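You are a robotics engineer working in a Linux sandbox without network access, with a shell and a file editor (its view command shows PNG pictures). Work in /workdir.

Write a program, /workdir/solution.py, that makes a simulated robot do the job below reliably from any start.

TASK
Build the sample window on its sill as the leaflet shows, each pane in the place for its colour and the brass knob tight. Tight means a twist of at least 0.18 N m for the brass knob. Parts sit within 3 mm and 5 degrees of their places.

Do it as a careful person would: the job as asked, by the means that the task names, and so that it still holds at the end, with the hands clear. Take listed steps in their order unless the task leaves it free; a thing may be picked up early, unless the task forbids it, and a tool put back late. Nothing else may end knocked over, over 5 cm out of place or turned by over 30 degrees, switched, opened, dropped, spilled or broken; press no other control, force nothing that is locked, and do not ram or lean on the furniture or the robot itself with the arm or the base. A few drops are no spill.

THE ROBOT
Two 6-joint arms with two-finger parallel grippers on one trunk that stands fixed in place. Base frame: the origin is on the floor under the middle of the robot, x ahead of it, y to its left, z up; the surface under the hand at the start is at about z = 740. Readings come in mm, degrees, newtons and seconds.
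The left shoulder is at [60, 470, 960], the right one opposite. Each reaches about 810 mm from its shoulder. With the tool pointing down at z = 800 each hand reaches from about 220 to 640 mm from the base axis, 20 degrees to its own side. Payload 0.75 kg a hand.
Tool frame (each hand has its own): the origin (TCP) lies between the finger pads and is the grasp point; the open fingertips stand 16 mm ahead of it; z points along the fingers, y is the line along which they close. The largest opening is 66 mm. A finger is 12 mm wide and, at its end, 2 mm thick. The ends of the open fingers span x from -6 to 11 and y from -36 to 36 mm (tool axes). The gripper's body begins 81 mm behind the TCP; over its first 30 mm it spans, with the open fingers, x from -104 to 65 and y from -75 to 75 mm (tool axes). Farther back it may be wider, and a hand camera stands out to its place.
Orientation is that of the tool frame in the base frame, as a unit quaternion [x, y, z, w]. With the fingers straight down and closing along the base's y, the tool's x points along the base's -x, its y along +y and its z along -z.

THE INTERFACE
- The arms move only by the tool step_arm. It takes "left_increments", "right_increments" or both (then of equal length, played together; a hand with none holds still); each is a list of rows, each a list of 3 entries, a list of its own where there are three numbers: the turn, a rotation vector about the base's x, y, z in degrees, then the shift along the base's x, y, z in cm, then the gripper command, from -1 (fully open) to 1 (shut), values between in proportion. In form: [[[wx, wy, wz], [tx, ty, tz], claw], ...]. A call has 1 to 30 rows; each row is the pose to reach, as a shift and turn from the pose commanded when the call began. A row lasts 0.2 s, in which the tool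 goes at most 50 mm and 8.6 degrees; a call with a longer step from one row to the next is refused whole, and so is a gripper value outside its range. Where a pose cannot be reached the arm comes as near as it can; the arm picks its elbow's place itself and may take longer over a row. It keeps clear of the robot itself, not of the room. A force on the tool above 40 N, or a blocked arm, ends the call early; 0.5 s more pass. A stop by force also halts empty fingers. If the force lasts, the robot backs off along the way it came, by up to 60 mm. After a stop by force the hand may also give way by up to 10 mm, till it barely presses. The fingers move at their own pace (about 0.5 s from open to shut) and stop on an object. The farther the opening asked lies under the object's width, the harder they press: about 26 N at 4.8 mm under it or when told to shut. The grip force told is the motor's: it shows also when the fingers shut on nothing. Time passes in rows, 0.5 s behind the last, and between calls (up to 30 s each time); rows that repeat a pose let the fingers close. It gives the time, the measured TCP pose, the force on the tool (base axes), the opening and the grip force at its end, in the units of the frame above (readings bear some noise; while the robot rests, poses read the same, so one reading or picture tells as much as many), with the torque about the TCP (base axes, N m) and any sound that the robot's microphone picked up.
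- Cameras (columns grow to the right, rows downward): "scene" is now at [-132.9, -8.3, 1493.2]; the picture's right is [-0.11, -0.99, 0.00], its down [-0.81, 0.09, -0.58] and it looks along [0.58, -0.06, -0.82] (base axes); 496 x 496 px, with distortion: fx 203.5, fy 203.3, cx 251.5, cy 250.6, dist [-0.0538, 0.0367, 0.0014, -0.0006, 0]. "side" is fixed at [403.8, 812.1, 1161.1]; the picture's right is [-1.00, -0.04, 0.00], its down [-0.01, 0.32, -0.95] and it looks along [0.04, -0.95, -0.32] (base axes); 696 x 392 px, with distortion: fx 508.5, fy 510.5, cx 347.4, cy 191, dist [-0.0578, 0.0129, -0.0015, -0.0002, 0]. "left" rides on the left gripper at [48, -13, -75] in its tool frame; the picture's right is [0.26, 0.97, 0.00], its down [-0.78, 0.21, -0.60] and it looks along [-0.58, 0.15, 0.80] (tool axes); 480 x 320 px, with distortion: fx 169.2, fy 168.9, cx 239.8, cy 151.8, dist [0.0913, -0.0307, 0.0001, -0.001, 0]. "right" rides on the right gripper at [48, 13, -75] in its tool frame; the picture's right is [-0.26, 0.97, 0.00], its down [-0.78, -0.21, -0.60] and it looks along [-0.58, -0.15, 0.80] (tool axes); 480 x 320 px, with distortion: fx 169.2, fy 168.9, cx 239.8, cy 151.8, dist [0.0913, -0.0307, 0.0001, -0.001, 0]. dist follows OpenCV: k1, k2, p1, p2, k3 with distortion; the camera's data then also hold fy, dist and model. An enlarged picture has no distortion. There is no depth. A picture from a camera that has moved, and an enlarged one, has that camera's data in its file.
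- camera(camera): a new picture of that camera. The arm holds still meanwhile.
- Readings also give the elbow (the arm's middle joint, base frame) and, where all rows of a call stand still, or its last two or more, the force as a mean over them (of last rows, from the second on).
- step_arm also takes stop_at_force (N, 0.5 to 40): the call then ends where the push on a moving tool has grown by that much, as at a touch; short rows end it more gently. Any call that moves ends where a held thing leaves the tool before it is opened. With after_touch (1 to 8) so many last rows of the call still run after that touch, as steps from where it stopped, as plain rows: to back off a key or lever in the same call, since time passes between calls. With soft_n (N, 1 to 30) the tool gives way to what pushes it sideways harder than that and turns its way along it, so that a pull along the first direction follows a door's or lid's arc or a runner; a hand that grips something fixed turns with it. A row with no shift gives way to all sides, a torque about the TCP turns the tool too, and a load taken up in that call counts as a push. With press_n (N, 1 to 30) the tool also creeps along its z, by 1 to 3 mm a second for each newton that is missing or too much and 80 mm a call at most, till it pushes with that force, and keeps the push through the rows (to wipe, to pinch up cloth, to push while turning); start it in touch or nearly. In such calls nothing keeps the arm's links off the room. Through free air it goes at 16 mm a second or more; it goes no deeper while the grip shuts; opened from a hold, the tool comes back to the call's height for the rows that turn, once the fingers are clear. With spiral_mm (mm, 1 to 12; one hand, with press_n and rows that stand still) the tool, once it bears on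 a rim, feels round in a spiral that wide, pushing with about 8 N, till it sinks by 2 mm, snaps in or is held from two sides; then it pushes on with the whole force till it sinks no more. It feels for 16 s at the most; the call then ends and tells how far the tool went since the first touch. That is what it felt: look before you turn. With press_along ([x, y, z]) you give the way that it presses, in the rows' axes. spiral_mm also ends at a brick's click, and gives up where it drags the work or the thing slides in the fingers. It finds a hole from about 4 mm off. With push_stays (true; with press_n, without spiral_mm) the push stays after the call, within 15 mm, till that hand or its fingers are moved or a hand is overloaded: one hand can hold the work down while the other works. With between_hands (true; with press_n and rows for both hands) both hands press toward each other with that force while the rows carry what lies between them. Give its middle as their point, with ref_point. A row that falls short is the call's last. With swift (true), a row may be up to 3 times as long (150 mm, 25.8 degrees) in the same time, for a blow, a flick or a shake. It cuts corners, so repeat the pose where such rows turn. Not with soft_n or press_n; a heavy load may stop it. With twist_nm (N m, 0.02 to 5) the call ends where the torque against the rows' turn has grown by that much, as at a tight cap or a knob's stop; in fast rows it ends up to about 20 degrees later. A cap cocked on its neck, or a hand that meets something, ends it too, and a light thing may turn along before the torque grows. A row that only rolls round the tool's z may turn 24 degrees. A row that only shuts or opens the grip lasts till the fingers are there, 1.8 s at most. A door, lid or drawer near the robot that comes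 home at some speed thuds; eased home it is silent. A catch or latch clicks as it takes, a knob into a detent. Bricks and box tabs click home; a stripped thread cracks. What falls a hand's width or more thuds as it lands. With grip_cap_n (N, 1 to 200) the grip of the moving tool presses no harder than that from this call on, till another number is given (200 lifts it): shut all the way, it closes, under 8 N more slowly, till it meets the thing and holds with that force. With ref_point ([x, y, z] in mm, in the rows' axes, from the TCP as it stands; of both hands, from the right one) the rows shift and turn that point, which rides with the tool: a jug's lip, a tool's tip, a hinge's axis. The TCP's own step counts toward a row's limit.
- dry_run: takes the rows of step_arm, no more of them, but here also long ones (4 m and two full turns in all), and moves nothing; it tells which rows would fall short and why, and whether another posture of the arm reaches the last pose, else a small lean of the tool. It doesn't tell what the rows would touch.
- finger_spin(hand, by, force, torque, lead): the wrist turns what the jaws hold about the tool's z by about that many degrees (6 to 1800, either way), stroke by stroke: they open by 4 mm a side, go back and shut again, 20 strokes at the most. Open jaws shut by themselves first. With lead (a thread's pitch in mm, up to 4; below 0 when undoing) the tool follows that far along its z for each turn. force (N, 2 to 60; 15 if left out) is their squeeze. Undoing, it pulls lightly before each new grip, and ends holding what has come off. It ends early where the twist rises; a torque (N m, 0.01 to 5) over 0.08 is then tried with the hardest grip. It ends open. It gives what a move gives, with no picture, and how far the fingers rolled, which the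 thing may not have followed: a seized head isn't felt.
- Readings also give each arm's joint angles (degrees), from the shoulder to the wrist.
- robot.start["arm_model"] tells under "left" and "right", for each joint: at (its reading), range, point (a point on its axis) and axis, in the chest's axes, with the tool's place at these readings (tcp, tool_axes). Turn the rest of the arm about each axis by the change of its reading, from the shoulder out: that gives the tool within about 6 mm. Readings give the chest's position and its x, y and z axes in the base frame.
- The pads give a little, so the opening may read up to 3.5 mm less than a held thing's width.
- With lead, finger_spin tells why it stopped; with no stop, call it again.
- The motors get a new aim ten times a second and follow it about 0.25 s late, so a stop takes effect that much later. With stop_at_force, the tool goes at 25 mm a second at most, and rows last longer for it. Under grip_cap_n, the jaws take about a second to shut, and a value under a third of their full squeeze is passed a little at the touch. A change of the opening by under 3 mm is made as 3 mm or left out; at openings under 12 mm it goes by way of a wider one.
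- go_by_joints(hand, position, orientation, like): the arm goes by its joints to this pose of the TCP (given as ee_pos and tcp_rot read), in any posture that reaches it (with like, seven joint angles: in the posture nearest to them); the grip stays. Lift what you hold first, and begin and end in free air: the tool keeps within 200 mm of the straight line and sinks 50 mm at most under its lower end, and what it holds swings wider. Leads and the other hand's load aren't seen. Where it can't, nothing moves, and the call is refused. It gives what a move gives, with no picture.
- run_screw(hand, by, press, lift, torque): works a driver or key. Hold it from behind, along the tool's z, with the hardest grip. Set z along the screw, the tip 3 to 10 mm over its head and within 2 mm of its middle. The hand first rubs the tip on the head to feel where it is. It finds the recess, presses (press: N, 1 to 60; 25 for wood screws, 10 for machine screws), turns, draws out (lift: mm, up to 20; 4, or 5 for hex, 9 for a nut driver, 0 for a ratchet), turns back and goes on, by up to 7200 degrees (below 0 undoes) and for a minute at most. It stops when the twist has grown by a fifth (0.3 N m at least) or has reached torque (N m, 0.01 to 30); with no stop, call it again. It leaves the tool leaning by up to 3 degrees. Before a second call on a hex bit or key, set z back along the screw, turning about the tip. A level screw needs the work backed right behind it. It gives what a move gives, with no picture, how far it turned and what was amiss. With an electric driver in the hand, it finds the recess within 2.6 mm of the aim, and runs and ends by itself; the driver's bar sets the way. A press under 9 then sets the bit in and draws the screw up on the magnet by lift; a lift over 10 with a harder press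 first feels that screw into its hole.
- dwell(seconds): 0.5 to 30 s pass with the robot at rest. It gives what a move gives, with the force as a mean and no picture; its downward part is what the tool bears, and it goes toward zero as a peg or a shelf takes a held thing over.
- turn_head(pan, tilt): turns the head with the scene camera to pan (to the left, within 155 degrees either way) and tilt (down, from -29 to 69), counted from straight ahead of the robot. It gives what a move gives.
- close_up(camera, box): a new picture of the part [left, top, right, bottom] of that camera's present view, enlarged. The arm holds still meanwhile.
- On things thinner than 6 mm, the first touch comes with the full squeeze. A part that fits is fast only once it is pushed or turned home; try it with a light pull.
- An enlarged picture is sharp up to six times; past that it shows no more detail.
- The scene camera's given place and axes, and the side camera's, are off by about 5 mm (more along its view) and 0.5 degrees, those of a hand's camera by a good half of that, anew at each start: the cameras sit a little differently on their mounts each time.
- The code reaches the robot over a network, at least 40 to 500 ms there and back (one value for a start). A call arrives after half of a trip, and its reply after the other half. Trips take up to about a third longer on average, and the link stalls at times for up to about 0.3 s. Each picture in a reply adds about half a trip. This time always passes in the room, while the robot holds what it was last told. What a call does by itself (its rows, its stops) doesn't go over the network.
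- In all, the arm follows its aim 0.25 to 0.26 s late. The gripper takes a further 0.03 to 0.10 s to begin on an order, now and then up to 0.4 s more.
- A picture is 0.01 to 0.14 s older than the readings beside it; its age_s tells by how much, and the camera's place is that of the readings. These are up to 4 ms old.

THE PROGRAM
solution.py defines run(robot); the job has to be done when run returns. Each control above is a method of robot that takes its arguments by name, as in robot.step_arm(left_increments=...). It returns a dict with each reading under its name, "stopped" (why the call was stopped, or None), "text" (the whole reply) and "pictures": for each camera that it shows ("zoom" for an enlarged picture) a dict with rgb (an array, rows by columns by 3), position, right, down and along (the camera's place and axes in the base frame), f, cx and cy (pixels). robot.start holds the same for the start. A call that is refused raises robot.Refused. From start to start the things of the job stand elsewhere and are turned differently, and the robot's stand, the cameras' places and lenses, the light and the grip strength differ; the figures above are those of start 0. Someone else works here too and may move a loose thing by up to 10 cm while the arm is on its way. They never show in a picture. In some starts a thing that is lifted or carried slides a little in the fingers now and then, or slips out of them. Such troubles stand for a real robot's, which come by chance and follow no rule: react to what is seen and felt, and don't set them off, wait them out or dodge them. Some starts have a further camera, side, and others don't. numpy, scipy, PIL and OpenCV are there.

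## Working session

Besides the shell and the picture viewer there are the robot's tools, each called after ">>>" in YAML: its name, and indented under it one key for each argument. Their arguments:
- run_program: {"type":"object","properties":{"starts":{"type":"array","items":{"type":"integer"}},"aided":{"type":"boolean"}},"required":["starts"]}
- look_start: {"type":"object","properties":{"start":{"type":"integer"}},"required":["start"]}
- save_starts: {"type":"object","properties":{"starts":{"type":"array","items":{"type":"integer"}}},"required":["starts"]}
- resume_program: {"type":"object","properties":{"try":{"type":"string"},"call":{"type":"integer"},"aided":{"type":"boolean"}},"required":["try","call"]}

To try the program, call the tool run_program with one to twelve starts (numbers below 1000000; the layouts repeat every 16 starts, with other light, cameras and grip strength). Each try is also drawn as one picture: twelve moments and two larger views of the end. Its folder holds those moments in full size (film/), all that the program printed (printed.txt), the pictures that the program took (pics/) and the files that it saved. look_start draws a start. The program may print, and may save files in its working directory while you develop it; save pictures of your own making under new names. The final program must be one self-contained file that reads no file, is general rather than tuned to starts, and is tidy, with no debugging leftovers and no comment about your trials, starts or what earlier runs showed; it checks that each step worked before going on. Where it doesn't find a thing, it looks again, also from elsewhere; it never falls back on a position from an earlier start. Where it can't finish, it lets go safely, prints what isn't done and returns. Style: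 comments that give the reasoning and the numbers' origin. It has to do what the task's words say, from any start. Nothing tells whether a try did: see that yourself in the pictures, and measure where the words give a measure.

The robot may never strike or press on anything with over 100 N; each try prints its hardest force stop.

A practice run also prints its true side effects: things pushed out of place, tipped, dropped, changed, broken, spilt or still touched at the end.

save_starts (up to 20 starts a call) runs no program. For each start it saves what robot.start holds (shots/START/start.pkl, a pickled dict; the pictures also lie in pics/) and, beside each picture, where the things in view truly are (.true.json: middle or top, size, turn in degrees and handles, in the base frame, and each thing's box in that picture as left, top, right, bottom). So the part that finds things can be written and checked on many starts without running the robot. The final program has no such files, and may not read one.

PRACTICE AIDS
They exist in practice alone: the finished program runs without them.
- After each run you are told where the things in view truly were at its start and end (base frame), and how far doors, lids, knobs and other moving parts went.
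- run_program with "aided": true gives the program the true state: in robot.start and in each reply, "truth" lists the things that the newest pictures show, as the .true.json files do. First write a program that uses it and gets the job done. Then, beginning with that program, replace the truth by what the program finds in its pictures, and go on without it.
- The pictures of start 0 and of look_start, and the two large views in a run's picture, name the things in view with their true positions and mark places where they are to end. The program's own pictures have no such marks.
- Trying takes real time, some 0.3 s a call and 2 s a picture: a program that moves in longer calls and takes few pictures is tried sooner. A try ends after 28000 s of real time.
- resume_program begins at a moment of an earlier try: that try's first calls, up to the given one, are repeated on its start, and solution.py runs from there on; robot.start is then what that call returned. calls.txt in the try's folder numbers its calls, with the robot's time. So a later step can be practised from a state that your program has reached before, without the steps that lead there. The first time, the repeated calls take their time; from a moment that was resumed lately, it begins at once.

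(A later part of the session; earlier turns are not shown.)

```bash
cd /workdir; cat src/g_plan.py | sed -n 330,585p
```

```text
        for middle in sorted(middles, key=lambda m: m[0]):
            if (first := self.handover(name, starts[:1], [middle])) and self.handover(name, [middle], places):
                return first
        return None

    def spots(self, name, room, side=np.eye(4)):
        """Poses on the table, the handiest first, in which a part has 20 mm of room all round."""
        corners, table = apply(side, corners_of(name)), self.world.table
        margin = np.array([1, 1, 0]) * (20 - 3 * self.dare)
        wide = Boxes.of([(np.eye(4), box(*zip(corners.min(0) - margin, corners.max(0) + margin), 'white'))])
        for spot, way in itertools.product(self.world.free_spots, ROUND[::2]):
            pose = frame((*spot, TABLE - corners[:, 2].min())) @ way
            over = np.abs(apply(pose, corners) - table.middle)[:, :2] - table.half[:2]
            if over.max() < 10 and wide.at(raised(pose, 3)).clearance(room, 2) >= 2:
                yield pose @ side

    def above_table(self, name, side, ways):
        """Of ways (cost, hand, grip, ...) to hold a part, those that the table allows if it lies on this side."""
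        table = Boxes.of([(inv(frame((500, 0, TABLE)) @ lying(name, side)), TABLE_TOP)])
        return [(cost, hand, g, *more) for cost, hand, g, *more in ways
                if self.hand(hand, g.width + 2 * LEEWAY).at(g.like.pose).clearance(table, 2) >= 1.5]

    def stopover(self, name, starts, places, room, limit=np.inf, side=np.eye(4)):
        """The cheapest route under limit on which the part is laid on a free spot and taken anew."""
        best, starts, places = None, self.above_table(name, side, starts), self.above_table(name, side, places)
        for tried, pose in enumerate(self.spots(name, room, side)):
            if not starts or not places or starts[0][0] + places[0][0] + 3 >= limit or best and tried > 150:
                break
            puts = ((cost + more, hand, g) for cost, hand, g in starts[:15]
                    if (more := self.pick_cost(name, hand, g.like, pose, room)) is not None)
            gets = (cost + more for cost, hand, g, _, _ in places[:20] for spun in ROUND[::2 if name == 'knob' else 24]
                    if (more := self.pick_cost(name, hand, g, pose @ spun, room)) is not None)
            put = next(puts, None)
            cost = put[0] + next(gets, np.inf) + 3 if put else np.inf
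            if cost < limit:
                limit, best = cost, (cost, *put[1:], ('rest', pose))
        return best

    def righting(self, starts, places, room):
        """A route that lays an upturned knob on its side, or else first moves it to where that goes; or None.

        Let go within 28 degrees of lying on its side, it settles there.
        """
        tipping = [(0, hand, g) for hand in SIDES for g in KNOB_GRIPS if .6 < g.pose[2, 2] < .85]
        for ways, side in itertools.product((starts, tipping), turns('y', 90, -90, 102, -102)):
            route = self.stopover('knob', ways, places, room, side=side)
            if route and ways is tipping:
                route = self.stopover('knob', starts, [(0, *route[1:3], None, None)], room, side=turn('y', np.pi))
            if route:
                return route
        return None

    def rest(self, name, room):
        """A route on which a part is laid on a free spot, on whichever side goes; or None."""
        starts = self.starts(name, self.room(name))
        for side in RESTS.get(PARTS[name], turns('x', 90, -90) + turns('y', 90, -90)):
            ways = self.above_table(name, side, starts)[:15]
            poses = itertools.islice(self.spots(name, room, side), 300 if ways else 0)
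            for pose, (cost, hand, grip) in itertools.product(poses, ways):
                if self.pick_cost(name, hand, grip.like, pose, room) is not None:
                    return cost, hand, grip, ('rest', pose)
        return None

    def starts(self, name, room):
        """The ways to take a part, or the grip in which it is held already."""
        holder = self.world.carrier[name]
        if holder not in SIDES:
            return self.picks(name, self.world.pose(name), room)
        return [(0, holder, Grip(inv(self.world.relative[name]), self.world.opening[holder] + GIVE))]

    def route(self, name, seats):
        """How a part gets to its seat: cost, first hand and grip, and what that hand then does.

        A hand-over costs as much as a slide of 30 mm, a stop on the table half as much again.
        """
        room = self.room(name)
        starts = self.starts(name, room)
        places = self.places(name, seats, [(hand, g) for hand, g in self.grips(name) if g.like is g]) if starts else []
        direct = self.places(name, seats, [starts[0][1:]]) if self.world.carrier[name] in SIDES else places
        first = {(hand, g.like): (cost, g) for cost, hand, g in starts[::-1]}
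        best = min(((first[hand, g][0] + cost, hand, first[hand, g][1], ('seat', seat, fall))
                    for cost, hand, g, seat, fall in direct if (hand, g) in first),
                   key=lambda r: r[0], default=(np.inf,))
        best = self.handover(name, starts, places, best[0]) or best
        if PARTS[name] in ('bar', 'rail', 'knob'):
            best = self.stopover(name, starts, places, room, best[0]) or best
        if name == 'knob' and len(best) == 1:
            return self.righting(starts, places, room)
        return best if len(best) > 1 else self.relay(name, starts, places) if places else None

    def fetch(self, name, seats, lane=Boxes.of([])):
        """A route to a free spot for a part that the built window would hide or cut off, else None.

        lane: room that has to be cleared, and kept free, for a block.
        """
        room, sill, here = self.room(name), self.world.pose('sill'), self.world.pose(name)
        later = room + WINDOW.at(sill) + lane
        along, behind, _ = apply(inv(sill), here[:3, 3])
        amiss = behind > 0 and abs(along) < 200 or part_boxes(name).at(here).clearance(lane) < 10
        if self.world.carrier[name] not in SIDES and not amiss and self.picks(name, here, later):
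            return None
        places = self.places(name, seats, [(hand, g) for hand, g in self.grips(name) if g.like is g])
        return self.stopover(name, self.starts(name, room), places, later) or self.rest(name, later)

    def pull(self, block, *without):
        """How to draw a block nearer if a part in it is out of reach: handle, hand, grip, shift and lane.

        The handle is its nearest part; pulled by that, the block follows like a trailer.
        """
        world, here = self.world, self.world.pose(block)
        load = sorted(world.load_of(block), key=lambda n: world.relative[n][1, 3])
        bare, rest = self.room(*PARTS), self.room(block, *load, *without)

        def easy(shift, most):
            picks = (self.picks(name, frame(shift) @ world.pose(name), bare) for name in load[::-1])
            return all(p and p[0][0] < most for p in picks)

        if len(load) < 2 or easy(np.zeros(3), 2.5):
            return None
        boxes = sum((part_boxes(n).at(world.relative[n]) for n in load), part_boxes(block))
        handles = self.picks(load[0], world.pose(load[0]), self.room(load[0], *without))
        for most, length, angle in itertools.product((1.2, 2.3), range(20, 130, 10), (0, -15, 15, -30, 30)):
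            shift = (here @ turn('z', angle * DEG))[:3, 1] * -length
            lane = boxes.at(frame(shift / 2) @ here) + boxes.at(frame(shift) @ here)
            if lane.at(frame((0, 0, 14))).clearance(rest, 8) >= 8 and easy(shift, most):
                for _, hand, grip in handles:
                    if self.pick_cost(load[0], hand, grip, frame(shift) @ world.pose(load[0]), rest) is not None:
                        return load[0], hand, grip, shift, lane
        return None

    def push(self, block, shift):
        """Hand and tool pose at which both open fingertips touch the side that faces away from shift."""
        here, half, room = self.world.pose(block), SHAPES[block][0].half, self.room(block)
        inward = max((here[:3, k] * sign for k in (0, 1) for sign in (1, -1)), key=lambda way: way @ shift)
        tip = (here[:3, 3] - inward * (np.abs(inward @ here[:3, :3]) @ half + 3)) * (1, 1, 0) + (0, 0, TABLE + 11)
        options = []
        for hand, tilt, roll in itertools.product(SIDES, (5, 15, 25, 35, 45, 55), (0, np.pi)):
            tool = backed(pointing(tip, np.arctan2(inward[1], inward[0]), tilt * DEG) @ turn('z', roll), TIP)
            ends = [frame(-NEAR * unit(shift)) @ tool, frame(shift) @ tool]
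            ways = [backed(end, d) for end in ends for d in (0, BACK)]
            strain = self.strain(hand, ways)
            if strain is not None and all(self.clear(hand, p, FULL_OPENING, room, 10) for p in ways):
                options.append((strain + tilt / 100, hand, tool))
        return min(options, key=lambda o: o[0])[1:] if options else None

    def track(self, name):
        """Poses through which a fallen pane slides to where it juts over the table's right edge; or None.

        It is wider than the fingers open, so only there can it be taken. The track keeps 25 mm from
        other things where it can, and rather crosses loose parts than fixed ones.
        """
        world, here = self.world, self.world.pose(name)
        level = Rotation.align_vectors((0, 0, np.sign(here[2, 1])), here[:3, 1])[0].as_matrix()
        flat = lying(name, frame(axes=level @ here[:3, :3]))
        front, room = world.table.corners[:, 0].min(), self.room(name)
        places = [(x, y) for x in np.arange(front + 30, 700, 15) for y in np.arange(world.brink + 30, 450, 15)]
        places = np.array([here[:2, 3]] + places)
        prism, costs = Boxes.of([(flat, box(pm(55.5), pm(60), pm(36), 'white'))]), 1 + (places[:, 0] < 250)
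        loose = [n for n in world.load_of(None) if PARTS[n] in RESTS]
        for names, weight in (set(world.load_of(None)) - {name, *loose}, 1), (loose, .15):
            things = self.things(names)
            gaps = np.array([prism.at(frame((*place, TABLE))).clearance(things, 25) for place in places])
            costs = costs + weight * (((25 - gaps) / 10) ** 2 + 30 * (gaps < 0))
        steps = KDTree(places).sparse_distance_matrix(KDTree(places), 22, output_type='coo_matrix')
        totals, before = csgraph.dijkstra(steps.multiply(costs), indices=0, return_predecessors=True)
        for k in sorted(np.flatnonzero(places[:, 1] == places[1, 1]), key=lambda k: totals[k])[:12]:
            # Its middle stays 12 mm or more on the table, and it juts 4 mm farther than the fingers need.
            for inset in 30, 24, 18, 12:
                end = places[k, 0], world.brink + inset
                if self.picks(name, frame((end[0], end[1] + 4, TABLE)) @ flat, room):
                    track = [end]
                    while (k := before[k]) > 0:
                        track.append(places[k])
                    return [frame((*place, TABLE)) @ flat for place in [places[0]] + track[::-1]]
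        return None

    def press(self, name, track):
        """Hand and tool poses with which fingertips that bear on a pane draw it farthest along its track."""
        here, room, found = self.world.pose(name), self.room(name), []
        top = here[:3, 1] * np.sign(here[2, 1])
        # They bear on the side that stays on the table; on a leaning pane low down, and not for long.
        aside = unit(top * (1, 1, 0)) * 18 if top[2] < .99 else np.array([0, 14, 0])
        tip = here[:3, 3] + aside + (0, 0, (2.5 - top @ aside) / top[2])
        shifts = [(pose - track[0])[:3, 3] for pose in track[:4 if tip[2] > TABLE + 8 else 16]]
        for hand, tilt, way, roll in itertools.product(SIDES, (0, 15, 30, 45), range(0, 360, 30), (0, np.pi)):
            corner = tip + (0, 0, 5 * np.sin(tilt * DEG))  # a tip is 10 mm wide
            tool = backed(pointing(corner, way * DEG, tilt * DEG) @ turn('z', roll), TIP)
            tools, worst = [], 0
            for pose in (frame(shift) @ tool for shift in shifts):
                strain = self.strain(hand, [pose, raised(pose, BACK)], 35)
                if strain is None or not all(self.clear(hand, raised(pose, h), SPLAY, room, 10) for h in (0, BACK)):
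                    break
                tools, worst = tools + [pose], max(worst, strain)
            if len(tools) > 1:
                found.append((len(tools) / len(shifts) - worst / 3 - tilt / 150 - self.grudge(hand, tool), hand, tools))
        return max(found, key=lambda f: f[0])[1:] if found else None

    def strokes(self, knob):
        """The best way to turn the knob on its stud: hand, grip, first and last heading; or None.

        The stud is mostly out of reach from straight above, so the leaning tool swings round it.
        It comes and goes at the middle of its swing, where the arm is stretched least.
        """
        room, found = self.room('knob'), []
        for hand, grip in itertools.product(SIDES, TURNING_GRIPS):
            run, last = [], None
            for heading in np.radians(np.arange(360, -365, -5)):
                tool = frame(knob) @ turn('z', heading) @ grip.pose
                q = inverse(hand, tool)
                fine = (joint_room(q) > 8 * DEG and q[2] > 36 * DEG  # a straighter elbow follows poorly
                        and self.clear(hand, tool, grip.width + 2 * LEEWAY, room, 6, 3))
                if not fine or run and np.abs(q - last).max() > 20 * DEG:
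                    if len(run) > 4:
                        middle = frame(knob) @ turn('z', np.mean(run)) @ grip.pose
                        strain = self.strain(hand, [backed(raised(middle, THREAD), BACK)])
                        if strain is not None:
                            worth = (run[0] - run[-1]) / (20 * DEG) - strain - self.grudge(hand, middle)
                            found.append((worth, hand, grip, run[0], run[-1]))
                    run = []
                if fine:
                    run, last = run + [heading], q
        return max(found, key=lambda s: s[0])[1:] if found else None

    def path(self, hand, target):
        """Joint readings through which the hand gets to a pose with its load, or None."""
        world, other = self.world, OTHER[hand]
        start, goal, tip = world.joints[hand], world.readings_for(hand, target), self.loaded(hand)
        if joint_room(goal) < 0:
            return None
        room = self.room() + self.DECK.at(frame((8, 0, 8))) + self.arm(other, world.joints[other], self.loaded(other))
        ends = [(world.pose(hand)[:3, 3], self.arm(hand, start, tip).clearance(room)),
                (target[:3, 3], self.arm(hand, goal, tip).clearance(room))]

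        def free(a, b):
            # Soft joints stray up to 15 mm on the way; near an end, its own room must do.
            for q in np.linspace(a, b, int(np.abs(b - a).max() / (1.5 * DEG)) + 3)[1:]:
                place = forward(hand, q)[:3, 3]
                needed = min(18, *(clear - 1 + max(0, norm(place - end) - 20) / 6 for end, clear in ends))
                if self.arm(hand, q, tip).clearance(room, needed) < needed:
                    return False
            return True

        def aside(q, scale):
            pose = forward(hand, q)
            shift = scale * (world.rng.normal(size=3) * 50 + (-20, 20 * SIDES[hand], 70))
            return inverse(hand, frame(shift) @ backed(pose, scale * world.rng.uniform(0, 60)))

        if free(start, goal):
            return [goal]
        for scale in np.linspace(.3, 2.5, 120):
            a, b = aside(start, scale), aside(goal, scale)
            if min(joint_room(a), joint_room(b)) > 3 * DEG and free(start, a) and free(goal, b) and free(a, b):
                return [b, goal] if free(start, b) else [a, goal] if free(a, goal) else [a, b, goal]
        return None
```

```bash
cd /workdir; cat src/h_job.py | sed -n 1,380p
```

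```text
# ---------------------------------------------------------------- the job

LOOSE = ('rail', *BARS, 'knob')
TIGHT = .18     # N m, from the task
SLIPPING = .11  # over a knob that runs freely, pads that slip on it read 0.16 N m or more, give or take 0.05
PRESS = 5       # aimed this far under a pane's face, the soft arm bears on it with some 5 N
# Hand poses from which its camera sees what the deck or the window hides from the head; between
# them they turn each joint far enough to measure its zero.
LOOKOUTS = {hand: [pointing((x, y * side, 1010), heading * DEG * side, tilt * DEG) @ turn('z', roll * DEG * side)
                   for x, y, heading, tilt, roll in ((450, 330, -50, 10, 0), (270, 250, -90, 0, 0),
                                                     (330, 330, 15, 0, 0), (500, 150, -60, 15, 90),
                                                     (500, 50, 15, 60, -150))]
            for hand, side in SIDES.items()}
SLID = spread((8, 8, .2), (.2, .2, 6))  # how far a thing on the table may be off after a touch


class Job:
    """Takes the leaflet's steps, looking before and after each."""

    def __init__(self, robot):
        self.robot, self.rig = robot, Rig(robot)
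        self.world = self.rig.world
        self.planner, self.finder = Planner(self.world), Finder(self.world)
        self.seats, self.origins = {}, {}  # of the parts put in, and of the blocks that were drawn near
        self.hunches = {}                  # per part: (carrier, pose on it) where it may be if it gets lost
        self.tight = False

    # ------------------------------------------------------------ getting about and looking

    def go(self, hand, pose):
        corners = self.planner.path(hand, pose)
        if corners is None:
            raise Setback(f'the {hand} arm has no free way')
        self.rig.travel(hand, corners)

    def park(self, hand):
        if norm(gap(self.world.pose(hand), PARKED[hand])[:3]) > 40:
            self.go(hand, PARKED[hand])

    def withdraw(self, hand):
        """Draws an empty hand back, or a held part up out of its guides, as far as the reach allows."""
        world, pose, name = self.world, self.world.pose(hand), self.world.held(hand)
        ways = [backed(pose, distance) for distance in range(BACK, 0, -5)]
        if name:
            boxes, room = part_boxes(name).at(world.pose(name)), self.planner.room()
            free = next((h for h in range(0, 200, 5) if boxes.at(frame((0, 0, h))).clearance(room) > 2), 0)
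            ways = [raised(pose, height) for height in range(max(BACK, free + 10), 0, -5)]
        way = next((way for way in ways if joint_room(world.readings_for(hand, way)) > 0), None)
        if way is not None:
            self.rig.slide(hand, way, 4 if name else 6)

    def tiles(self):
        """Three close-ups of the head that together show the table."""
        return self.rig.shots(*[('scene', [(x, y + dy, z) for x, z in ((200, TABLE), (740, TABLE), (680, 950))
                                           for dy in (-220, 220)]) for y in (380, 0, -380)])

    def wake(self):
        """Lifts both arms, parks them out of the head's view, and finds the table and all on it."""
        rig, world = self.rig, self.world
        for hand in SIDES:
            low = 1090 - world.pose(hand)[2, 3]
            rig.play(hand, [rig.aim[hand] - np.eye(6)[1] * np.clip(low / 400, 0, 20 * DEG)])
        for hand in SIDES:
            rig.jump(hand, PARKED[hand])
        rig.read(self.robot.turn_head(pan=0, tilt=48))
        world.scene_camera = camera_pose(self.robot.camera(camera='scene')['pictures']['scene'])
        pictures = self.tiles() + [rig.shoot('scene')]
        self.finder.table(pictures)
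        self.finder.find(sorted(OBSTACLES), pictures)
        self.finder.find(('sill', *LOADS, *LOOSE), pictures[:3])
        for hand in SIDES:
            looks = [rig.shots((hand,)), *self.lookouts(hand)]
            self.finder.lock_on(hand, looks)
            for pictures in looks:
                self.finder.find(self.missing(), pictures)
        if self.missing():
            raise Setback(f'the {self.missing()[0]} is not to be found')

    def missing(self):
        return [name for name in PARTS if name not in self.world.carrier and name not in OBSTACLES]

    def lookouts(self, hand):
        """Takes a hand from lookout to lookout, and gives the pictures of each."""
        self.park(OTHER[hand])
        for pose in LOOKOUTS[hand]:
            if self.planner.path(hand, pose):
                self.go(hand, pose)
                yield self.rig.shots((hand,), (hand, (450, 0, TABLE), 150))

    def survey(self):
        """Checks the places of all that stands on the table, and looks for missing parts, also with the hands."""
        near = self.rig.shots(*[(hand,) for hand in SIDES])
        for hand in SIDES:
            self.park(hand)
        pictures = self.tiles()
        for name in self.world.load_of(None):
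            if name in self.world.fallen:
                self.recover(name, pictures + near)
            elif name not in OBSTACLES:
                self.finder.stayed(name, pictures)
        for name in self.missing():
            self.retrace(name, near)
        for name in self.missing():
            self.recover(name, pictures + near)
        for hand in SIDES:
            looks = self.lookouts(hand)
            while self.missing() and not self.world.held(hand) and (more := next(looks, None)):
                self.world.absorb(more)
                for name in self.missing():
                    self.recover(name, pictures + more)

    def recover(self, name, pictures):
        """Looks for a lost or fallen thing by its colours, then tells from close-ups how it lies."""
        world = self.world
        if PARTS[name] not in FALLS:
            return self.finder.find([name], pictures)
        poses = self.finder.lies(name, pictures)
        if poses:
            corners = apply(poses[0], corners_of(name))
            pictures = pictures + self.rig.shots(*[(camera, corners, 20) for camera in ('scene', *SIDES)])
        if self.finder.resettle(name, poses, pictures).share > .45:
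            world.fallen.add(name)
            world.absorb(pictures)
        else:
            world.forget(name)

    def retrace(self, name, pictures):
        """Looks whether a lost part is in the slot that it came from, or in the seat that it was going to."""
        world, hunches = self.world, self.hunches.pop(name, [])
        views = [('scene', apply(world.pose(carrier) @ pose, corners_of(name)), 20) for carrier, pose in hunches]
        pictures = pictures + self.rig.shots(*views)
        guesses = [(*hunch, spread((7, .7, 4), (1, 7, 1))) for hunch in hunches]
        count, share, _ = self.finder.reconsider(name, pictures, guesses)
        if count > 20 and share > .45:
            world.absorb(pictures)
        elif hunches:
            world.forget(name)

    def absorb(self, pictures, *suspects):
        """Fits the estimate to pictures, and gives the least share of edges matched among the suspects.

        Each is (name, slack[, axes of the slack]); if it matches poorly, it is tried as shifted by that.
        """
        world = self.world
        before = world.snapshot()
        seen = world.absorb(pictures)
        for name, *slack in suspects:
            count, share, _ = seen[name]
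            if count and share < .7:
                after = world.snapshot()
                world.restore(before)
                world.loosen(name, *slack)
                loose, again = world.snapshot(), world.absorb(pictures)
                points, better, _ = again[name]
                if better > share + .12 and points > count / 2:
                    print('   SHIFTED', name, '%.2f %.2f' % (share, better), gap(after['relative'][name], world.relative[name]) / spread(1, 1))  # dbg
                    before, seen = loose, again
                else:
                    world.restore(after)
        return min(seen[name].share for name, *_ in suspects)

    def watch(self, hand, name, points=None):
        """Pictures of a part by the head and a hand; close on some points if they are given."""
        whole = apply(self.world.pose(name), corners_of(name))
        return self.rig.shots(('scene', whole, 30), (hand,), (hand, whole if points is None else points, 20))

    def holds(self, hand, name, held):
        """Of a part's pose in the hand and its spins, those that fit the opening best."""
        poses = [held] + (spins(name, held) if name in self.world.fallen else [])
        girths = np.array([np.ptp(corners_of(name) @ unit(np.round(4 * pose[1, :3]))) for pose in poses])
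        misses = np.abs(girths - GIVE - self.world.opening[hand])
        return [pose for pose, miss in zip(poses, misses) if miss < min(misses.min() + 1, 3)]

    def follow(self, hand, pictures, slip, *others):
        """Refits the pose of a held part, which may have slid and turned between the pads.

        After a lift or a carry (slip of 1 or more) it is also tried well lower, and on its other sides.
        """
        world, name = self.world, self.world.held(hand)
        held, pads, slack = world.relative[name], frame((0, 0, PAD)), spread((5, .3, 5), (.5, 7, .5))
        world.loosen(name, spread(slip, slip), inv(held) @ pads)
        if slip >= 1:
            down, holds = -world.pose(hand)[2, :3] * (1, 0, 1), self.holds(hand, name, held)
            guesses = [pose for pose in holds if pose is not held]
            if guesses and holds[0] is not held:
                world.forget(name)
            else:
                guesses += [frame(depth * down) @ held for depth in (5, 15, 25, 35)]
            self.finder.reconsider(name, pictures, [(hand, pose, slack, inv(pose) @ pads) for pose in guesses])
        share = self.absorb(pictures, (name, slack, inv(world.relative[name]) @ pads), *others)
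        if norm(gap(held, world.relative[name])[3:]) > 20 * DEG:
            raise Setback(f'the {name} lies otherwise in the fingers')
        return share

    # ------------------------------------------------------------ taking, passing and laying down

    def clasp(self, hand, name, grip):
        """Comes to a part, makes sure that it is still there, and shuts the fingers on it."""
        rig, world = self.rig, self.world
        self.put_away(hand)
        rig.grip(hand, grip.width + 2 * LEEWAY, 3)
        self.planner.tried.append((hand, world.pose(name) @ grip.pose))
        self.go(hand, backed(world.pose(name) @ grip.pose, BACK))
        # (distance, tolerance) after each look; it lines up before it comes nearer.
        for stages in ((BACK, 3), (22, 3)), ((0, 1.5),):
            flanks = apply(world.pose(name) @ grip.pose, [(0, y, PAD) for y in pm(grip.width)])
            pictures, carrier = self.watch(hand, name, flanks), world.carrier[name]
            if carrier in SIDES:
                there = self.follow(carrier, pictures, .2) > SEEN
            elif carrier:
                there = self.absorb(pictures, (carrier, SLID), (name, spread((4, 1, .3), 1))) > SEEN
            else:
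                there = self.finder.stayed(name, pictures)
            if not there:
                if carrier not in (None, *SIDES) and len(self.planner.tried) > 2:
                    self.hunches[name] = [(carrier, world.relative[name])]
                    world.forget(name)
                raise Setback(f'the {name} is not where it was')
            for back, tolerance in stages:
                rig.reach(hand, backed(world.pose(name) @ grip.pose, back), [(0, 0, PAD)], tolerance)
        rig.grip(hand, 0, 6)
        print('   width', world.opening[hand], rig.reply[hand + '_gripper_force'], 'off', gap(world.pose(name) @ grip.pose, world.pose(hand)) / spread(1, 1))  # dbg

    def take(self, hand, name, grip):
        """Clasps a part. The pads centre and square it; along them it keeps the place that it had."""
        world, giver = self.world, self.world.carrier[name]
        self.clasp(hand, name, grip)
        tool = grip.like.pose @ nudge(gap(grip.pose, inv(world.pose(name)) @ world.pose(hand)) * (1, 0, 1, 0, 1, 0))
        if not self.holds(hand, name, inv(tool)):
            raise Setback(f'the {name} is not between the fingers')
        if giver not in SIDES:
            self.hunches[name] = [(giver, world.relative[name])] if giver else []
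        slack = spread((1.2, .3, 1.2), (.3, 1.8, .3)) if grip.width == grip.like.width else spread((4, .6, 2.5), 3)
        world.put(name, hand, inv(tool), slack, tool @ frame((0, 0, PAD)))
        if giver in SIDES:
            self.release(giver)
            self.park(giver)
        else:
            self.withdraw(hand)
        self.follow(hand, self.watch(hand, name), 1)
        if giver not in SIDES and norm(gap(tool, inv(world.relative[name]))[:3]) > 6:
            self.withdraw(hand)  # it has slid, and may still be in its slot

    def release(self, hand):
        self.rig.grip(hand, self.world.opening[hand] + 2 * LET_GO + 1, 4)
        self.withdraw(hand)

    def hand_over(self, giver, name, pose, grip):
        """Holds a part at a pose in the air, where the other hand takes it."""
        self.go(giver, pose @ inv(self.world.relative[name]))
        self.follow(giver, self.watch(giver, name), 1)
        self.take(OTHER[giver], name, grip)

    def lay_down(self, hand, name, pose):
        """Lowers a held part to a pose on the table, and lets go once it bears."""
        rig, world = self.rig, self.world
        self.go(hand, raised(pose, BACK) @ inv(world.relative[name]))
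        for height, tolerance, slip in ((12, 4, 1), (2, 2, .5)):
            self.follow(hand, self.watch(hand, name), slip)
            held = world.relative[name]
            rig.reach(hand, raised(pose, height) @ inv(held), [held[:3, 3]], tolerance, 4)
        rig.slide(hand, raised(pose, -1.5) @ inv(world.relative[name]), 1.5, False)
        level, lie = frame(pose[:3, 3]), frame(axes=pose[:3, :3])
        off = gap(level, world.pose(name) @ inv(lie))
        print('   laid', off / spread(1, 1))  # dbg
        self.finder.stand(name, level @ nudge(off * (1, 1, 0, 0, 0, 1)) @ lie)
        self.release(hand)
        self.absorb(self.watch(hand, name), (name, SLID))

    def put_away(self, hand):
        """Lays what a hand holds on a free spot."""
        name = self.world.held(hand)
        if name is None:
            return
        while not (route := self.planner.rest(name, self.planner.room())):
            if not self.loosen_up(name):
                raise Setback(f'there is no spot to lay the {name} on')
        self.park(OTHER[hand])
        self.lay_down(hand, name, route[3][1])

    def draw_near(self, block):
        """Pulls a block nearer if a part in it is out of reach. False if there was nothing to do."""
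        world, plan = self.world, self.planner.pull(block)
        if not plan and (blocked := self.planner.pull(block, *LOOSE)):
            for name in LOOSE:
                if world.carrier.get(name, 'lost') is None:
                    self.fetch(name, blocked[-1])
            plan = self.planner.pull(block)
        if plan:
            name, hand, grip, shift, _ = plan
            print('pull', block, shift)  # dbg
            self.origins.setdefault(block, world.pose(block))
            self.park(OTHER[hand])
            self.clasp(hand, name, grip)
            self.shove(hand, block, shift)
            self.release(hand)
            self.absorb(self.watch(hand, block), (block, SLID))
            print('   pulled', gap(self.origins[block], world.pose(block)) / spread(1, 1))  # dbg
        return bool(plan)

    def shove(self, hand, block, shift):
        """Slides a block over the table; the soft arm lags, so a second stroke makes up for that."""
        world = self.world
        start = world.pose(hand)
        self.rig.slide(hand, frame(shift) @ start, 2.5, False)
        lag = (shift - (world.pose(hand) - start)[:3, 3]) * (1, 1, 0)
        self.rig.slide(hand, frame(shift + lag * min(1, 10 / norm(lag))) @ start, 2.5, False, frame(shift) @ start)
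        world.relative[block] = frame((world.pose(hand) - start)[:3, 3] * (1, 1, 0)) @ world.relative[block]
        world.loosen(block, spread((4, 4, 0), (0, 0, 4)))

    def push_back(self, block):
        """Returns a block to within 25 mm of where it stood."""
        rig, world = self.rig, self.world
        for _ in range(3):
            shift = (self.origins[block] - world.pose(block))[:3, 3] * (1, 1, 0)
            plan = self.planner.push(block, shift) if norm(shift) > 25 else None
            print('push', shift, plan is not None)  # dbg
            if plan is None:
                return
            hand, tool = plan[0], inv(world.pose(block)) @ plan[1]
            self.park(OTHER[hand])
            rig.grip(hand, FULL_OPENING, 3)
            ahead = frame(-NEAR * unit(shift))
            self.go(hand, backed(ahead @ world.pose(block) @ tool, BACK))
            self.absorb(self.watch(hand, block), (block, SLID))
            rig.reach(hand, ahead @ world.pose(block) @ tool, [(0, 0, TIP)], 3)
            rig.slide(hand, world.pose(block) @ tool, 2.5, False)
            self.shove(hand, block, shift)
            rig.slide(hand, backed(frame(-5 * unit(shift)) @ world.pose(hand), BACK), 4)
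            self.absorb(self.watch(hand, block), (block, SLID))

    def drag(self, name):
        """Slides a fallen pane a stretch toward the table's edge. False if there is no way on."""
        rig, world = self.rig, self.world
        if world.brink is None:
            self.park('right')
            self.finder.brink(rig.shots(('scene', world.table.corners.min(0) + (120, 0, 20), 90)))
        track = self.planner.track(name)
        if track is None or norm((track[-1] - track[0])[:2, 3]) < 3:
            return False
        lane = sum((part_boxes(name).at(raised(pose, 5)) for pose in track[2:]), Boxes.of([]))
        for part in LOOSE:
            if world.carrier.get(part, 'lost') is None and self.planner.things([part]).clearance(lane) < 0:
                self.fetch(part, lane)
        plan = self.planner.press(name, track)
        print('drag', name, np.array([p[:2, 3] for p in track[::3] + track[-1:]]).astype(int).tolist(), plan and (desc(plan[0], Grip(plan[1][0], 0), np.eye(4)), len(plan[1]), len(track)))  # dbg
        if plan is None:
            return False
        hand, tools = plan
        self.park(OTHER[hand])
        rig.grip(hand, SPLAY, 3)
        self.go(hand, raised(tools[0], BACK))
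        if not self.finder.stayed(name, self.watch(hand, name)):
            raise Setback(f'the {name} is not where it was')
        rig.reach(hand, raised(tools[0], 6), [(0, 0, TIP)], 3)
        rig.slide(hand, raised(tools[0], -PRESS), 2, False)
        start = world.pose(hand)
        print('   pressed', (start - tools[0])[:3, 3], rig.reply[hand + '_contact_force'])  # dbg
        rig.glide(hand, [world.readings_for(hand, raised(between(a, b, share), -PRESS))
                         for a, b in zip(tools, tools[1:]) for share in (.25, .5, .75, 1)], False)
        shift = (world.pose(hand) - start)[:3, 3] * (1, 1, 0)
        print('   dragged', shift, (world.pose(hand) - tools[-1])[:3, 3], rig.reply[hand + '_contact_force'])  # dbg
        rig.slide(hand, raised(world.pose(hand), BACK), 5, False)
        self.finder.stand(name, frame(shift) @ track[0])
        self.recover(name, self.watch(hand, name) + self.tiles())
        if name not in world.carrier:
            raise Setback(f'the {name} is not to be found')
        print('   now', (world.pose(name) - frame(shift) @ track[0])[:3, 3], world.pose(name)[:3, 3], world.pose(name)[:3, 0], world.pose(name)[2, 1])  # dbg
        if 'after_drag' in globals(): after_drag(self, name)  # dbg
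        if norm((world.pose(name) - track[0])[:2, 3]) < norm(shift) / 2:
            self.planner.tried.append((hand, tools[0]))
            raise Setback(f'the {name} does not slide')
        return True

    # ------------------------------------------------------------ building

    def seat(self, hand, name, seat):
        """Lines a held part up over its guides, sinks it as far as the hand can follow, and lets go."""
        rig, world = self.rig, self.world
```

```bash
cd /workdir; cat src/h_job.py | sed -n 380,680p; cat src/z_run.py
```

```text
        def tool(height):
            return raised(world.pose('sill') @ seat.relative, height) @ inv(world.relative[name])

        def off():
            """The leading points against the mouths of their guides, in the sill's axes."""
            return (apply(inv(world.pose('sill')) @ world.pose(name), seat.leading)
                    - apply(raised(seat.relative, seat.entry), seat.leading))

        def look(slip=.2):
            mouths = apply(raised(world.pose('sill') @ seat.relative, seat.entry), seat.leading)
            pictures = rig.shots(('scene', apply(world.pose('sill'), corners_of('sill'))), ('scene', mouths, 50),
                                 (hand,), (hand, mouths, 25))
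            share = self.follow(hand, pictures, slip, ('sill', SLID / 2))
            print('      seen %.2f' % share, off().ravel(), 'tilt', gap(world.pose('sill') @ seat.relative, world.pose(name))[3:] / DEG, 'hand', gap(inv(held), inv(world.relative[name])) / spread(1, 1), rig.reply[hand + '_contact_force'])  # dbg
            if share < SEEN:
                raise Setback(f'the {name} or the sill is not where it should be')

        def sink(height, step):
            """Lowers the part in its guides; where it catches, lifts it a little and lines it up anew."""
            for _ in range(6):
                rig.slide(hand, tool(height), step, False)
                look(.5)
                reached = off()[:, 2].max() + seat.entry
                if reached < height + 4.5:  # the soft arm alone stops up to 3.5 mm short
                    return
                print('   CAUGHT', reached)  # dbg
                for _ in range(2):
                    rig.slide(hand, tool(reached + 4), 3, False)
                    look(.5)
            raise Setback(f'the {name} sticks in its guides')

        held = world.relative[name]  # dbg
        self.go(hand, seat.hover @ inv(world.relative[name]))
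        look(1.5)
        self.seats[name] = seat
        self.hunches.setdefault(name, []).append(('sill', seat.relative))
        fall = self.planner.fall(hand, name, seat)
        self.planner.tried.append((hand, tool(0)))
        rig.slide(hand, tool(seat.entry + NEAR))
        print('   q', world.joints[hand] / DEG, 'fall', fall)  # dbg
        # Two swoops well over the mouth learn the arm's lag and are looked at. Low ones follow until
        # one lands within the play; then the part dips in, and the pictures tell whether it has.
        trim, swoops = np.zeros(6), 0
        for _ in range(6):
            for k in range(10):
                height = 6 if swoops < 2 else 1.5
                swoops += 1
                tips = apply(world.relative[name], seat.leading)
                trim += rig.swoop(hand, tool(seat.entry + height), trim, tips) / min(swoops, 6)
                print('     swoop', off().ravel())  # dbg
                if height > 2:
                    look()
                elif (np.abs(off()[:, :2]) < seat.play * (1 + k / 8)).all() and off()[:, 2].max() < 2.8:
                    break
            rig.dip(hand, off()[:, 2].mean() + seat.bite + 1)
            look(.5)
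            if off()[:, 2].max() > -seat.bite:
                rig.dip(hand, 3)
                look(.5)
            if off()[:, 2].max() < -seat.bite:
                break
            print('   MISSED')  # dbg
            rig.slide(hand, tool(seat.entry + 12), 4)
            look(1)
        else:
            raise Setback(f'the {name} does not go in')
        for height in seat.stops:
            if height > fall + 4:
                sink(height, 1.5)
        sink(fall - 1, 3)
        print('   let go at', off()[:, 2] + seat.entry)  # dbg
        world.put(name, 'sill', seat.relative, spread((.7, .7, 2), .7))
        self.release(hand)
        self.absorb(self.watch(hand, name), (name, spread((1, 1, 5 + fall / 2), (1, 5, 1))))
        print('   left', gap(seat.relative, world.relative[name]) / spread(1, 1))  # dbg
        if not self.home(name):
            raise Setback(f'the {name} has not gone home')

    def home(self, name):
        """Whether a part is in its seat within the task's 3 mm and 5 degrees."""
        if name not in self.seats or self.world.carrier.get(name) != 'sill':
            return False
        off = gap(self.seats[name].relative, self.world.relative[name])
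        return norm(off[:3]) < 3 and norm(off[3:5 if name == 'knob' else 6]) < 5 * DEG  # the knob is round

    def fit(self, names, x, z):
        """Takes the handiest of these like parts to its place in the window."""
        world = self.world
        if any(self.home(n) and self.seats[n].relative[0, 3] == x for n in names):
            return
        names = [n for n in names if not self.home(n) and n in world.carrier]
        if not names:
            raise Setback('the part is not to be found')
        if world.carrier[names[0]] in LOADS:
            self.draw_near(world.carrier[names[0]])  # while there is still a part to pull it by
        for _ in range(16):
            names = [n for n in names if world.carrier[n] in SIDES] or names
            routes = {n: r for n in names if (r := self.planner.route(n, seats_for(world.pose('sill'), n, x, z)))}
            if not routes:
                if not any(self.loosen_up(n) for n in names):
                    raise Setback(f'the {names[0]} is out of reach')
                continue
            name = min(routes, key=lambda n: routes[n][0])
            _, hand, grip, (act, *how) = routes[name]
            print(name, desc(hand, grip, world.pose(name)), act, 'cost %.1f' % routes[name][0])  # dbg
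            self.park(OTHER[hand])
            if world.carrier[name] != hand:
                self.take(hand, name, grip)
            if act == 'seat':
                return self.seat(hand, name, how[0])
            (self.hand_over if act == 'pass' else self.lay_down)(hand, name, *how)
        raise Setback(f'the {names[0]} finds no grip that serves')

    def loosen_up(self, name):
        """Does something that may bring a part within reach. False if nothing is left to try."""
        carrier = self.world.carrier[name]
        if carrier in LOADS and self.draw_near(carrier):
            return True
        if name in OPACITY and carrier is None and self.drag(name):
            return True
        self.planner.dare += 2
        return self.planner.dare <= 4

    def fetch(self, name, *lane):
        """Brings a loose part to the front if the built window would cut it off, or if it lies in a block's lane."""
        world = self.world
        if name not in world.carrier:
            raise Setback(f'the {name} is not to be found')
        while not self.planner.starts(name, self.planner.room(name)) and self.loosen_up(name):
            pass
        seats = [s for names, x, z in STEPS if name in names for s in seats_for(world.pose('sill'), name, x, z)]
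        route = self.planner.fetch(name, seats, *lane)
        if route:
            _, hand, grip, (_, pose) = route
            print('fetch', name, desc(hand, grip, world.pose(name)), pose[:2, 3])  # dbg
            self.park(OTHER[hand])
            if world.carrier[name] != hand:
                self.take(hand, name, grip)
            self.lay_down(hand, name, pose)

    def tighten(self):
        """Screws the knob down in strokes, till the pads slip on it with more than the task's twist.

        The joints' friction shows in the twist, by an amount that depends on the posture; so each
        leg of a stroke is held against the same leg of earlier strokes. The knob has facets, so the
        twist swings while the pads slip, and the knob keeps the peak: over 0.014 N m per newton of
        grip. Two legs pass a whole facet. Then the stroke ends, before the pads roll off the knob.
        """
        rig, world = self.rig, self.world

        def stud(height):
            return apply(world.pose('mullion'), (0, 0, RAIL_TOP + height))

        def height():
            return world.pose('knob')[2, 3] - stud(0)[2]

        def tool(heading, sink=0):
            return frame(stud(max(height(), 0) - sink)) @ turn('z', heading) @ grip.pose

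        def arc(start, end, rows, sink=0):
            return [world.readings_for(hand, tool(h, sink)) for h in np.linspace(start, end, rows + 1)[1:]]

        def slipped(twists, usual):
            return len(twists) > 1 and np.mean(np.subtract(twists, usual[:len(twists)])[-2:]) > SLIPPING

        def stroke(sink=0, usual=None):
            """Turns to the end or till the pads slip, and swings back open. Gives each leg's twist."""
            aims, twists = rig.leads(hand, arc(first, last, 8 * legs, sink))[0], []
            for leg in range(legs):
                if not rig.play(hand, aims[8 * leg:8 * leg + 8]):
                    raise Setback('the hand was stopped at the knob')
                twists.append(rig.twist(hand, stud(0)))
                if usual and slipped(twists, usual):
                    break
            rig.grip(hand, grip.width + 12, 3)
            rig.glide(hand, arc(first - len(twists) * span, first, 4 * len(twists)))
            return twists

        if world.carrier.get('knob') != 'sill':
            self.fit(*STEPS[-1])
        plan = self.planner.strokes(stud(0))
        if plan is None:
            raise Setback('the knob is out of reach on its stud')
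        hand, grip, first, last = plan
        legs = max(2, round((first - last) / (24 * DEG)))
        span, middle = (first - last) / legs, (first + last) / 2
        print('strokes', desc(hand, grip, np.eye(4)), (first - last) / DEG)  # dbg
        self.planner.tried.append((hand, tool(middle)))
        self.park(OTHER[hand])
        rig.grip(hand, grip.width + 2 * LEEWAY, 3)
        self.go(hand, backed(tool(middle), BACK))
        if self.absorb(self.watch(hand, 'knob'), ('sill', SLID / 2), ('knob', spread(2, 1))) < SEEN:
            self.hunches['knob'] = [('sill', world.relative['knob'])]
            world.forget('knob')
            raise Setback('the knob is not on its stud')
        for back in BACK, 22, 0:
            rig.reach(hand, backed(tool(middle), back), [(0, 0, PAD)], 3)
        rig.glide(hand, arc(middle, first, 4 * legs))
        idle = np.array([stroke() for _ in range(3)])
        free, turns, slips = idle.T.tolist(), 0, []
        print('   idle', idle.mean(0))  # dbg
        # One slip could be noise; four with the knob seen down on the rail are not.
        while turns < 2 * THREAD and (len(slips) < 4 or max(slips) < TIGHT):
            self.absorb(rig.shots(('scene', stud(0), 160), (hand, stud(height() + 12), 30)), ('sill', SLID / 4))
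            rig.reach(hand, tool(first), [(0, 0, PAD)], 1.2)
            rig.grip(hand, 0, 4)
            if abs(world.opening[hand] + GIVE - grip.width) > 3:
                raise Setback('the knob is not between the fingers')
            force = rig.reply[hand + '_gripper_force']  # dbg
            usual = [np.median(readings) for readings in free]
            twists = stroke(1.5 if turns < 1 else .3, usual)  # the thread catches under a light push
            turned = (len(twists) - slipped(twists, usual)) * span / (2 * np.pi)
            turns += turned
            if height() > 2:
                for readings, twist in zip(free, twists):
                    readings.append(twist)
            elif slipped(twists, usual):
                slips.append(max(twists - idle.mean(0)[:len(twists)]))
            print('   stroke turns %.2f height %.1f grip %.0f' % (turns, height(), force), twists - idle.mean(0)[:len(twists)], len(slips))  # dbg
            world.relative['knob'] = raised(world.relative['knob'], -np.clip(turned, 0, max(height(), 0)))
            world.loosen('knob', spread((.2, .2, .4), .2))
            world.loosen('mullion', spread(.05, .1))
        rig.glide(hand, arc(first, middle, 4 * legs))
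        self.withdraw(hand)
        world.absorb(self.watch(hand, 'knob'))
        print('   knob height', height(), 'twist', np.array(slips))  # dbg
        if len(slips) < 4 or max(slips) < TIGHT or height() > 1.5:
            raise Setback('the knob is not surely tight')
        self.seats['knob'].relative = raised(self.seats['knob'].relative, -THREAD)
        self.tight = True

    # ------------------------------------------------------------ the whole

    def back_off(self):
        """After a setback: frees empty fingers, and draws both hands away from what they were at."""
        for hand in sorted(SIDES, key=lambda hand: bool(self.world.held(hand))):
            if not self.world.held(hand) and self.rig.claw[hand] == 1:
                self.rig.grip(hand, self.world.opening[hand] + 2 * LEEWAY)
            if norm(gap(self.world.pose(hand), PARKED[hand])[:3]) > 40:
                self.withdraw(hand)

    def attempt(self, step, *arguments):
        """Takes a step; after each setback, looks at all again and takes it anew."""
        for tries in range(8):
            try:
                if tries:
                    self.back_off()
                    if tries > 1 and self.world.carrier.get('knob') in SIDES:  # it may be held otherwise than it seems
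                        self.put_away(self.world.carrier['knob'])
                        self.world.fallen.add('knob')
                    self.survey()
                step(*arguments)
                self.planner.dare, self.planner.tried = 0, []
                return
            # A part that is lost in mid-step gives a KeyError, a pose beyond all reach a ValueError.
            except (Setback, self.robot.Refused, KeyError, ValueError) as setback:
                if isinstance(setback, (KeyError, ValueError)): __import__('traceback').print_exc(file=__import__('sys').stdout)  # dbg
                print(f'Setback: {setback}.')
                reason = setback
        raise Setback(reason)

    def steps(self):
        """(needed, step, its arguments); the job goes on after a step that only makes it easier."""
        yield True, self.wake
        for name in LOOSE:
            yield False, self.fetch, name
        for block in LOADS:
            yield False, self.draw_near, block
        for step in STEPS:
            yield True, self.fit, *step
        yield True, self.tighten

    def clear_up(self):
        """Lays down what is still held, puts the blocks back and takes the hands away."""
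        steps = [(self.put_away, hand) for hand in SIDES] + [(self.push_back, block) for block in self.origins]
        for step in [(self.back_off,)] * (not self.tight) + steps + [(self.park, hand) for hand in SIDES]:
            with contextlib.suppress(Setback):
                self.attempt(*step)

    def undone(self):
        """Takes a last look at the window, and lists what is not as it should be."""
        world, names = self.world, sorted({name for names, _, _ in STEPS for name in names})
        amiss = set()
        if 'sill' in world.carrier:
            for name in world.load_of('sill'):
                world.loosen(name, spread(.7, .7))
            views = [('scene', apply(world.pose('sill'), [(x, 0, 0), (x, 0, RAIL_TOP + 25)]), 20) for x in (-85, 0, 85)]
            amiss = {name for name, match in world.absorb(self.rig.shots(*views)).items() if match.share < SEEN}
        faults = [f'the {name} is not in its place' for name in names if not self.home(name) or name in amiss]
        return faults + ['the knob is not tight'] * (not self.tight)


def run(robot):
    job = Job(robot)
    for needed, *step in job.steps():
        try:
            job.attempt(*step)
        except Setback as setback:
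            if needed:
                print(f'Stopped, because {setback}.')
                break
    job.clear_up()
    faults = job.undone()
    print(f'Not done: {"; ".join(faults)}.' if faults else 'The window is built and the knob is tight.')
```

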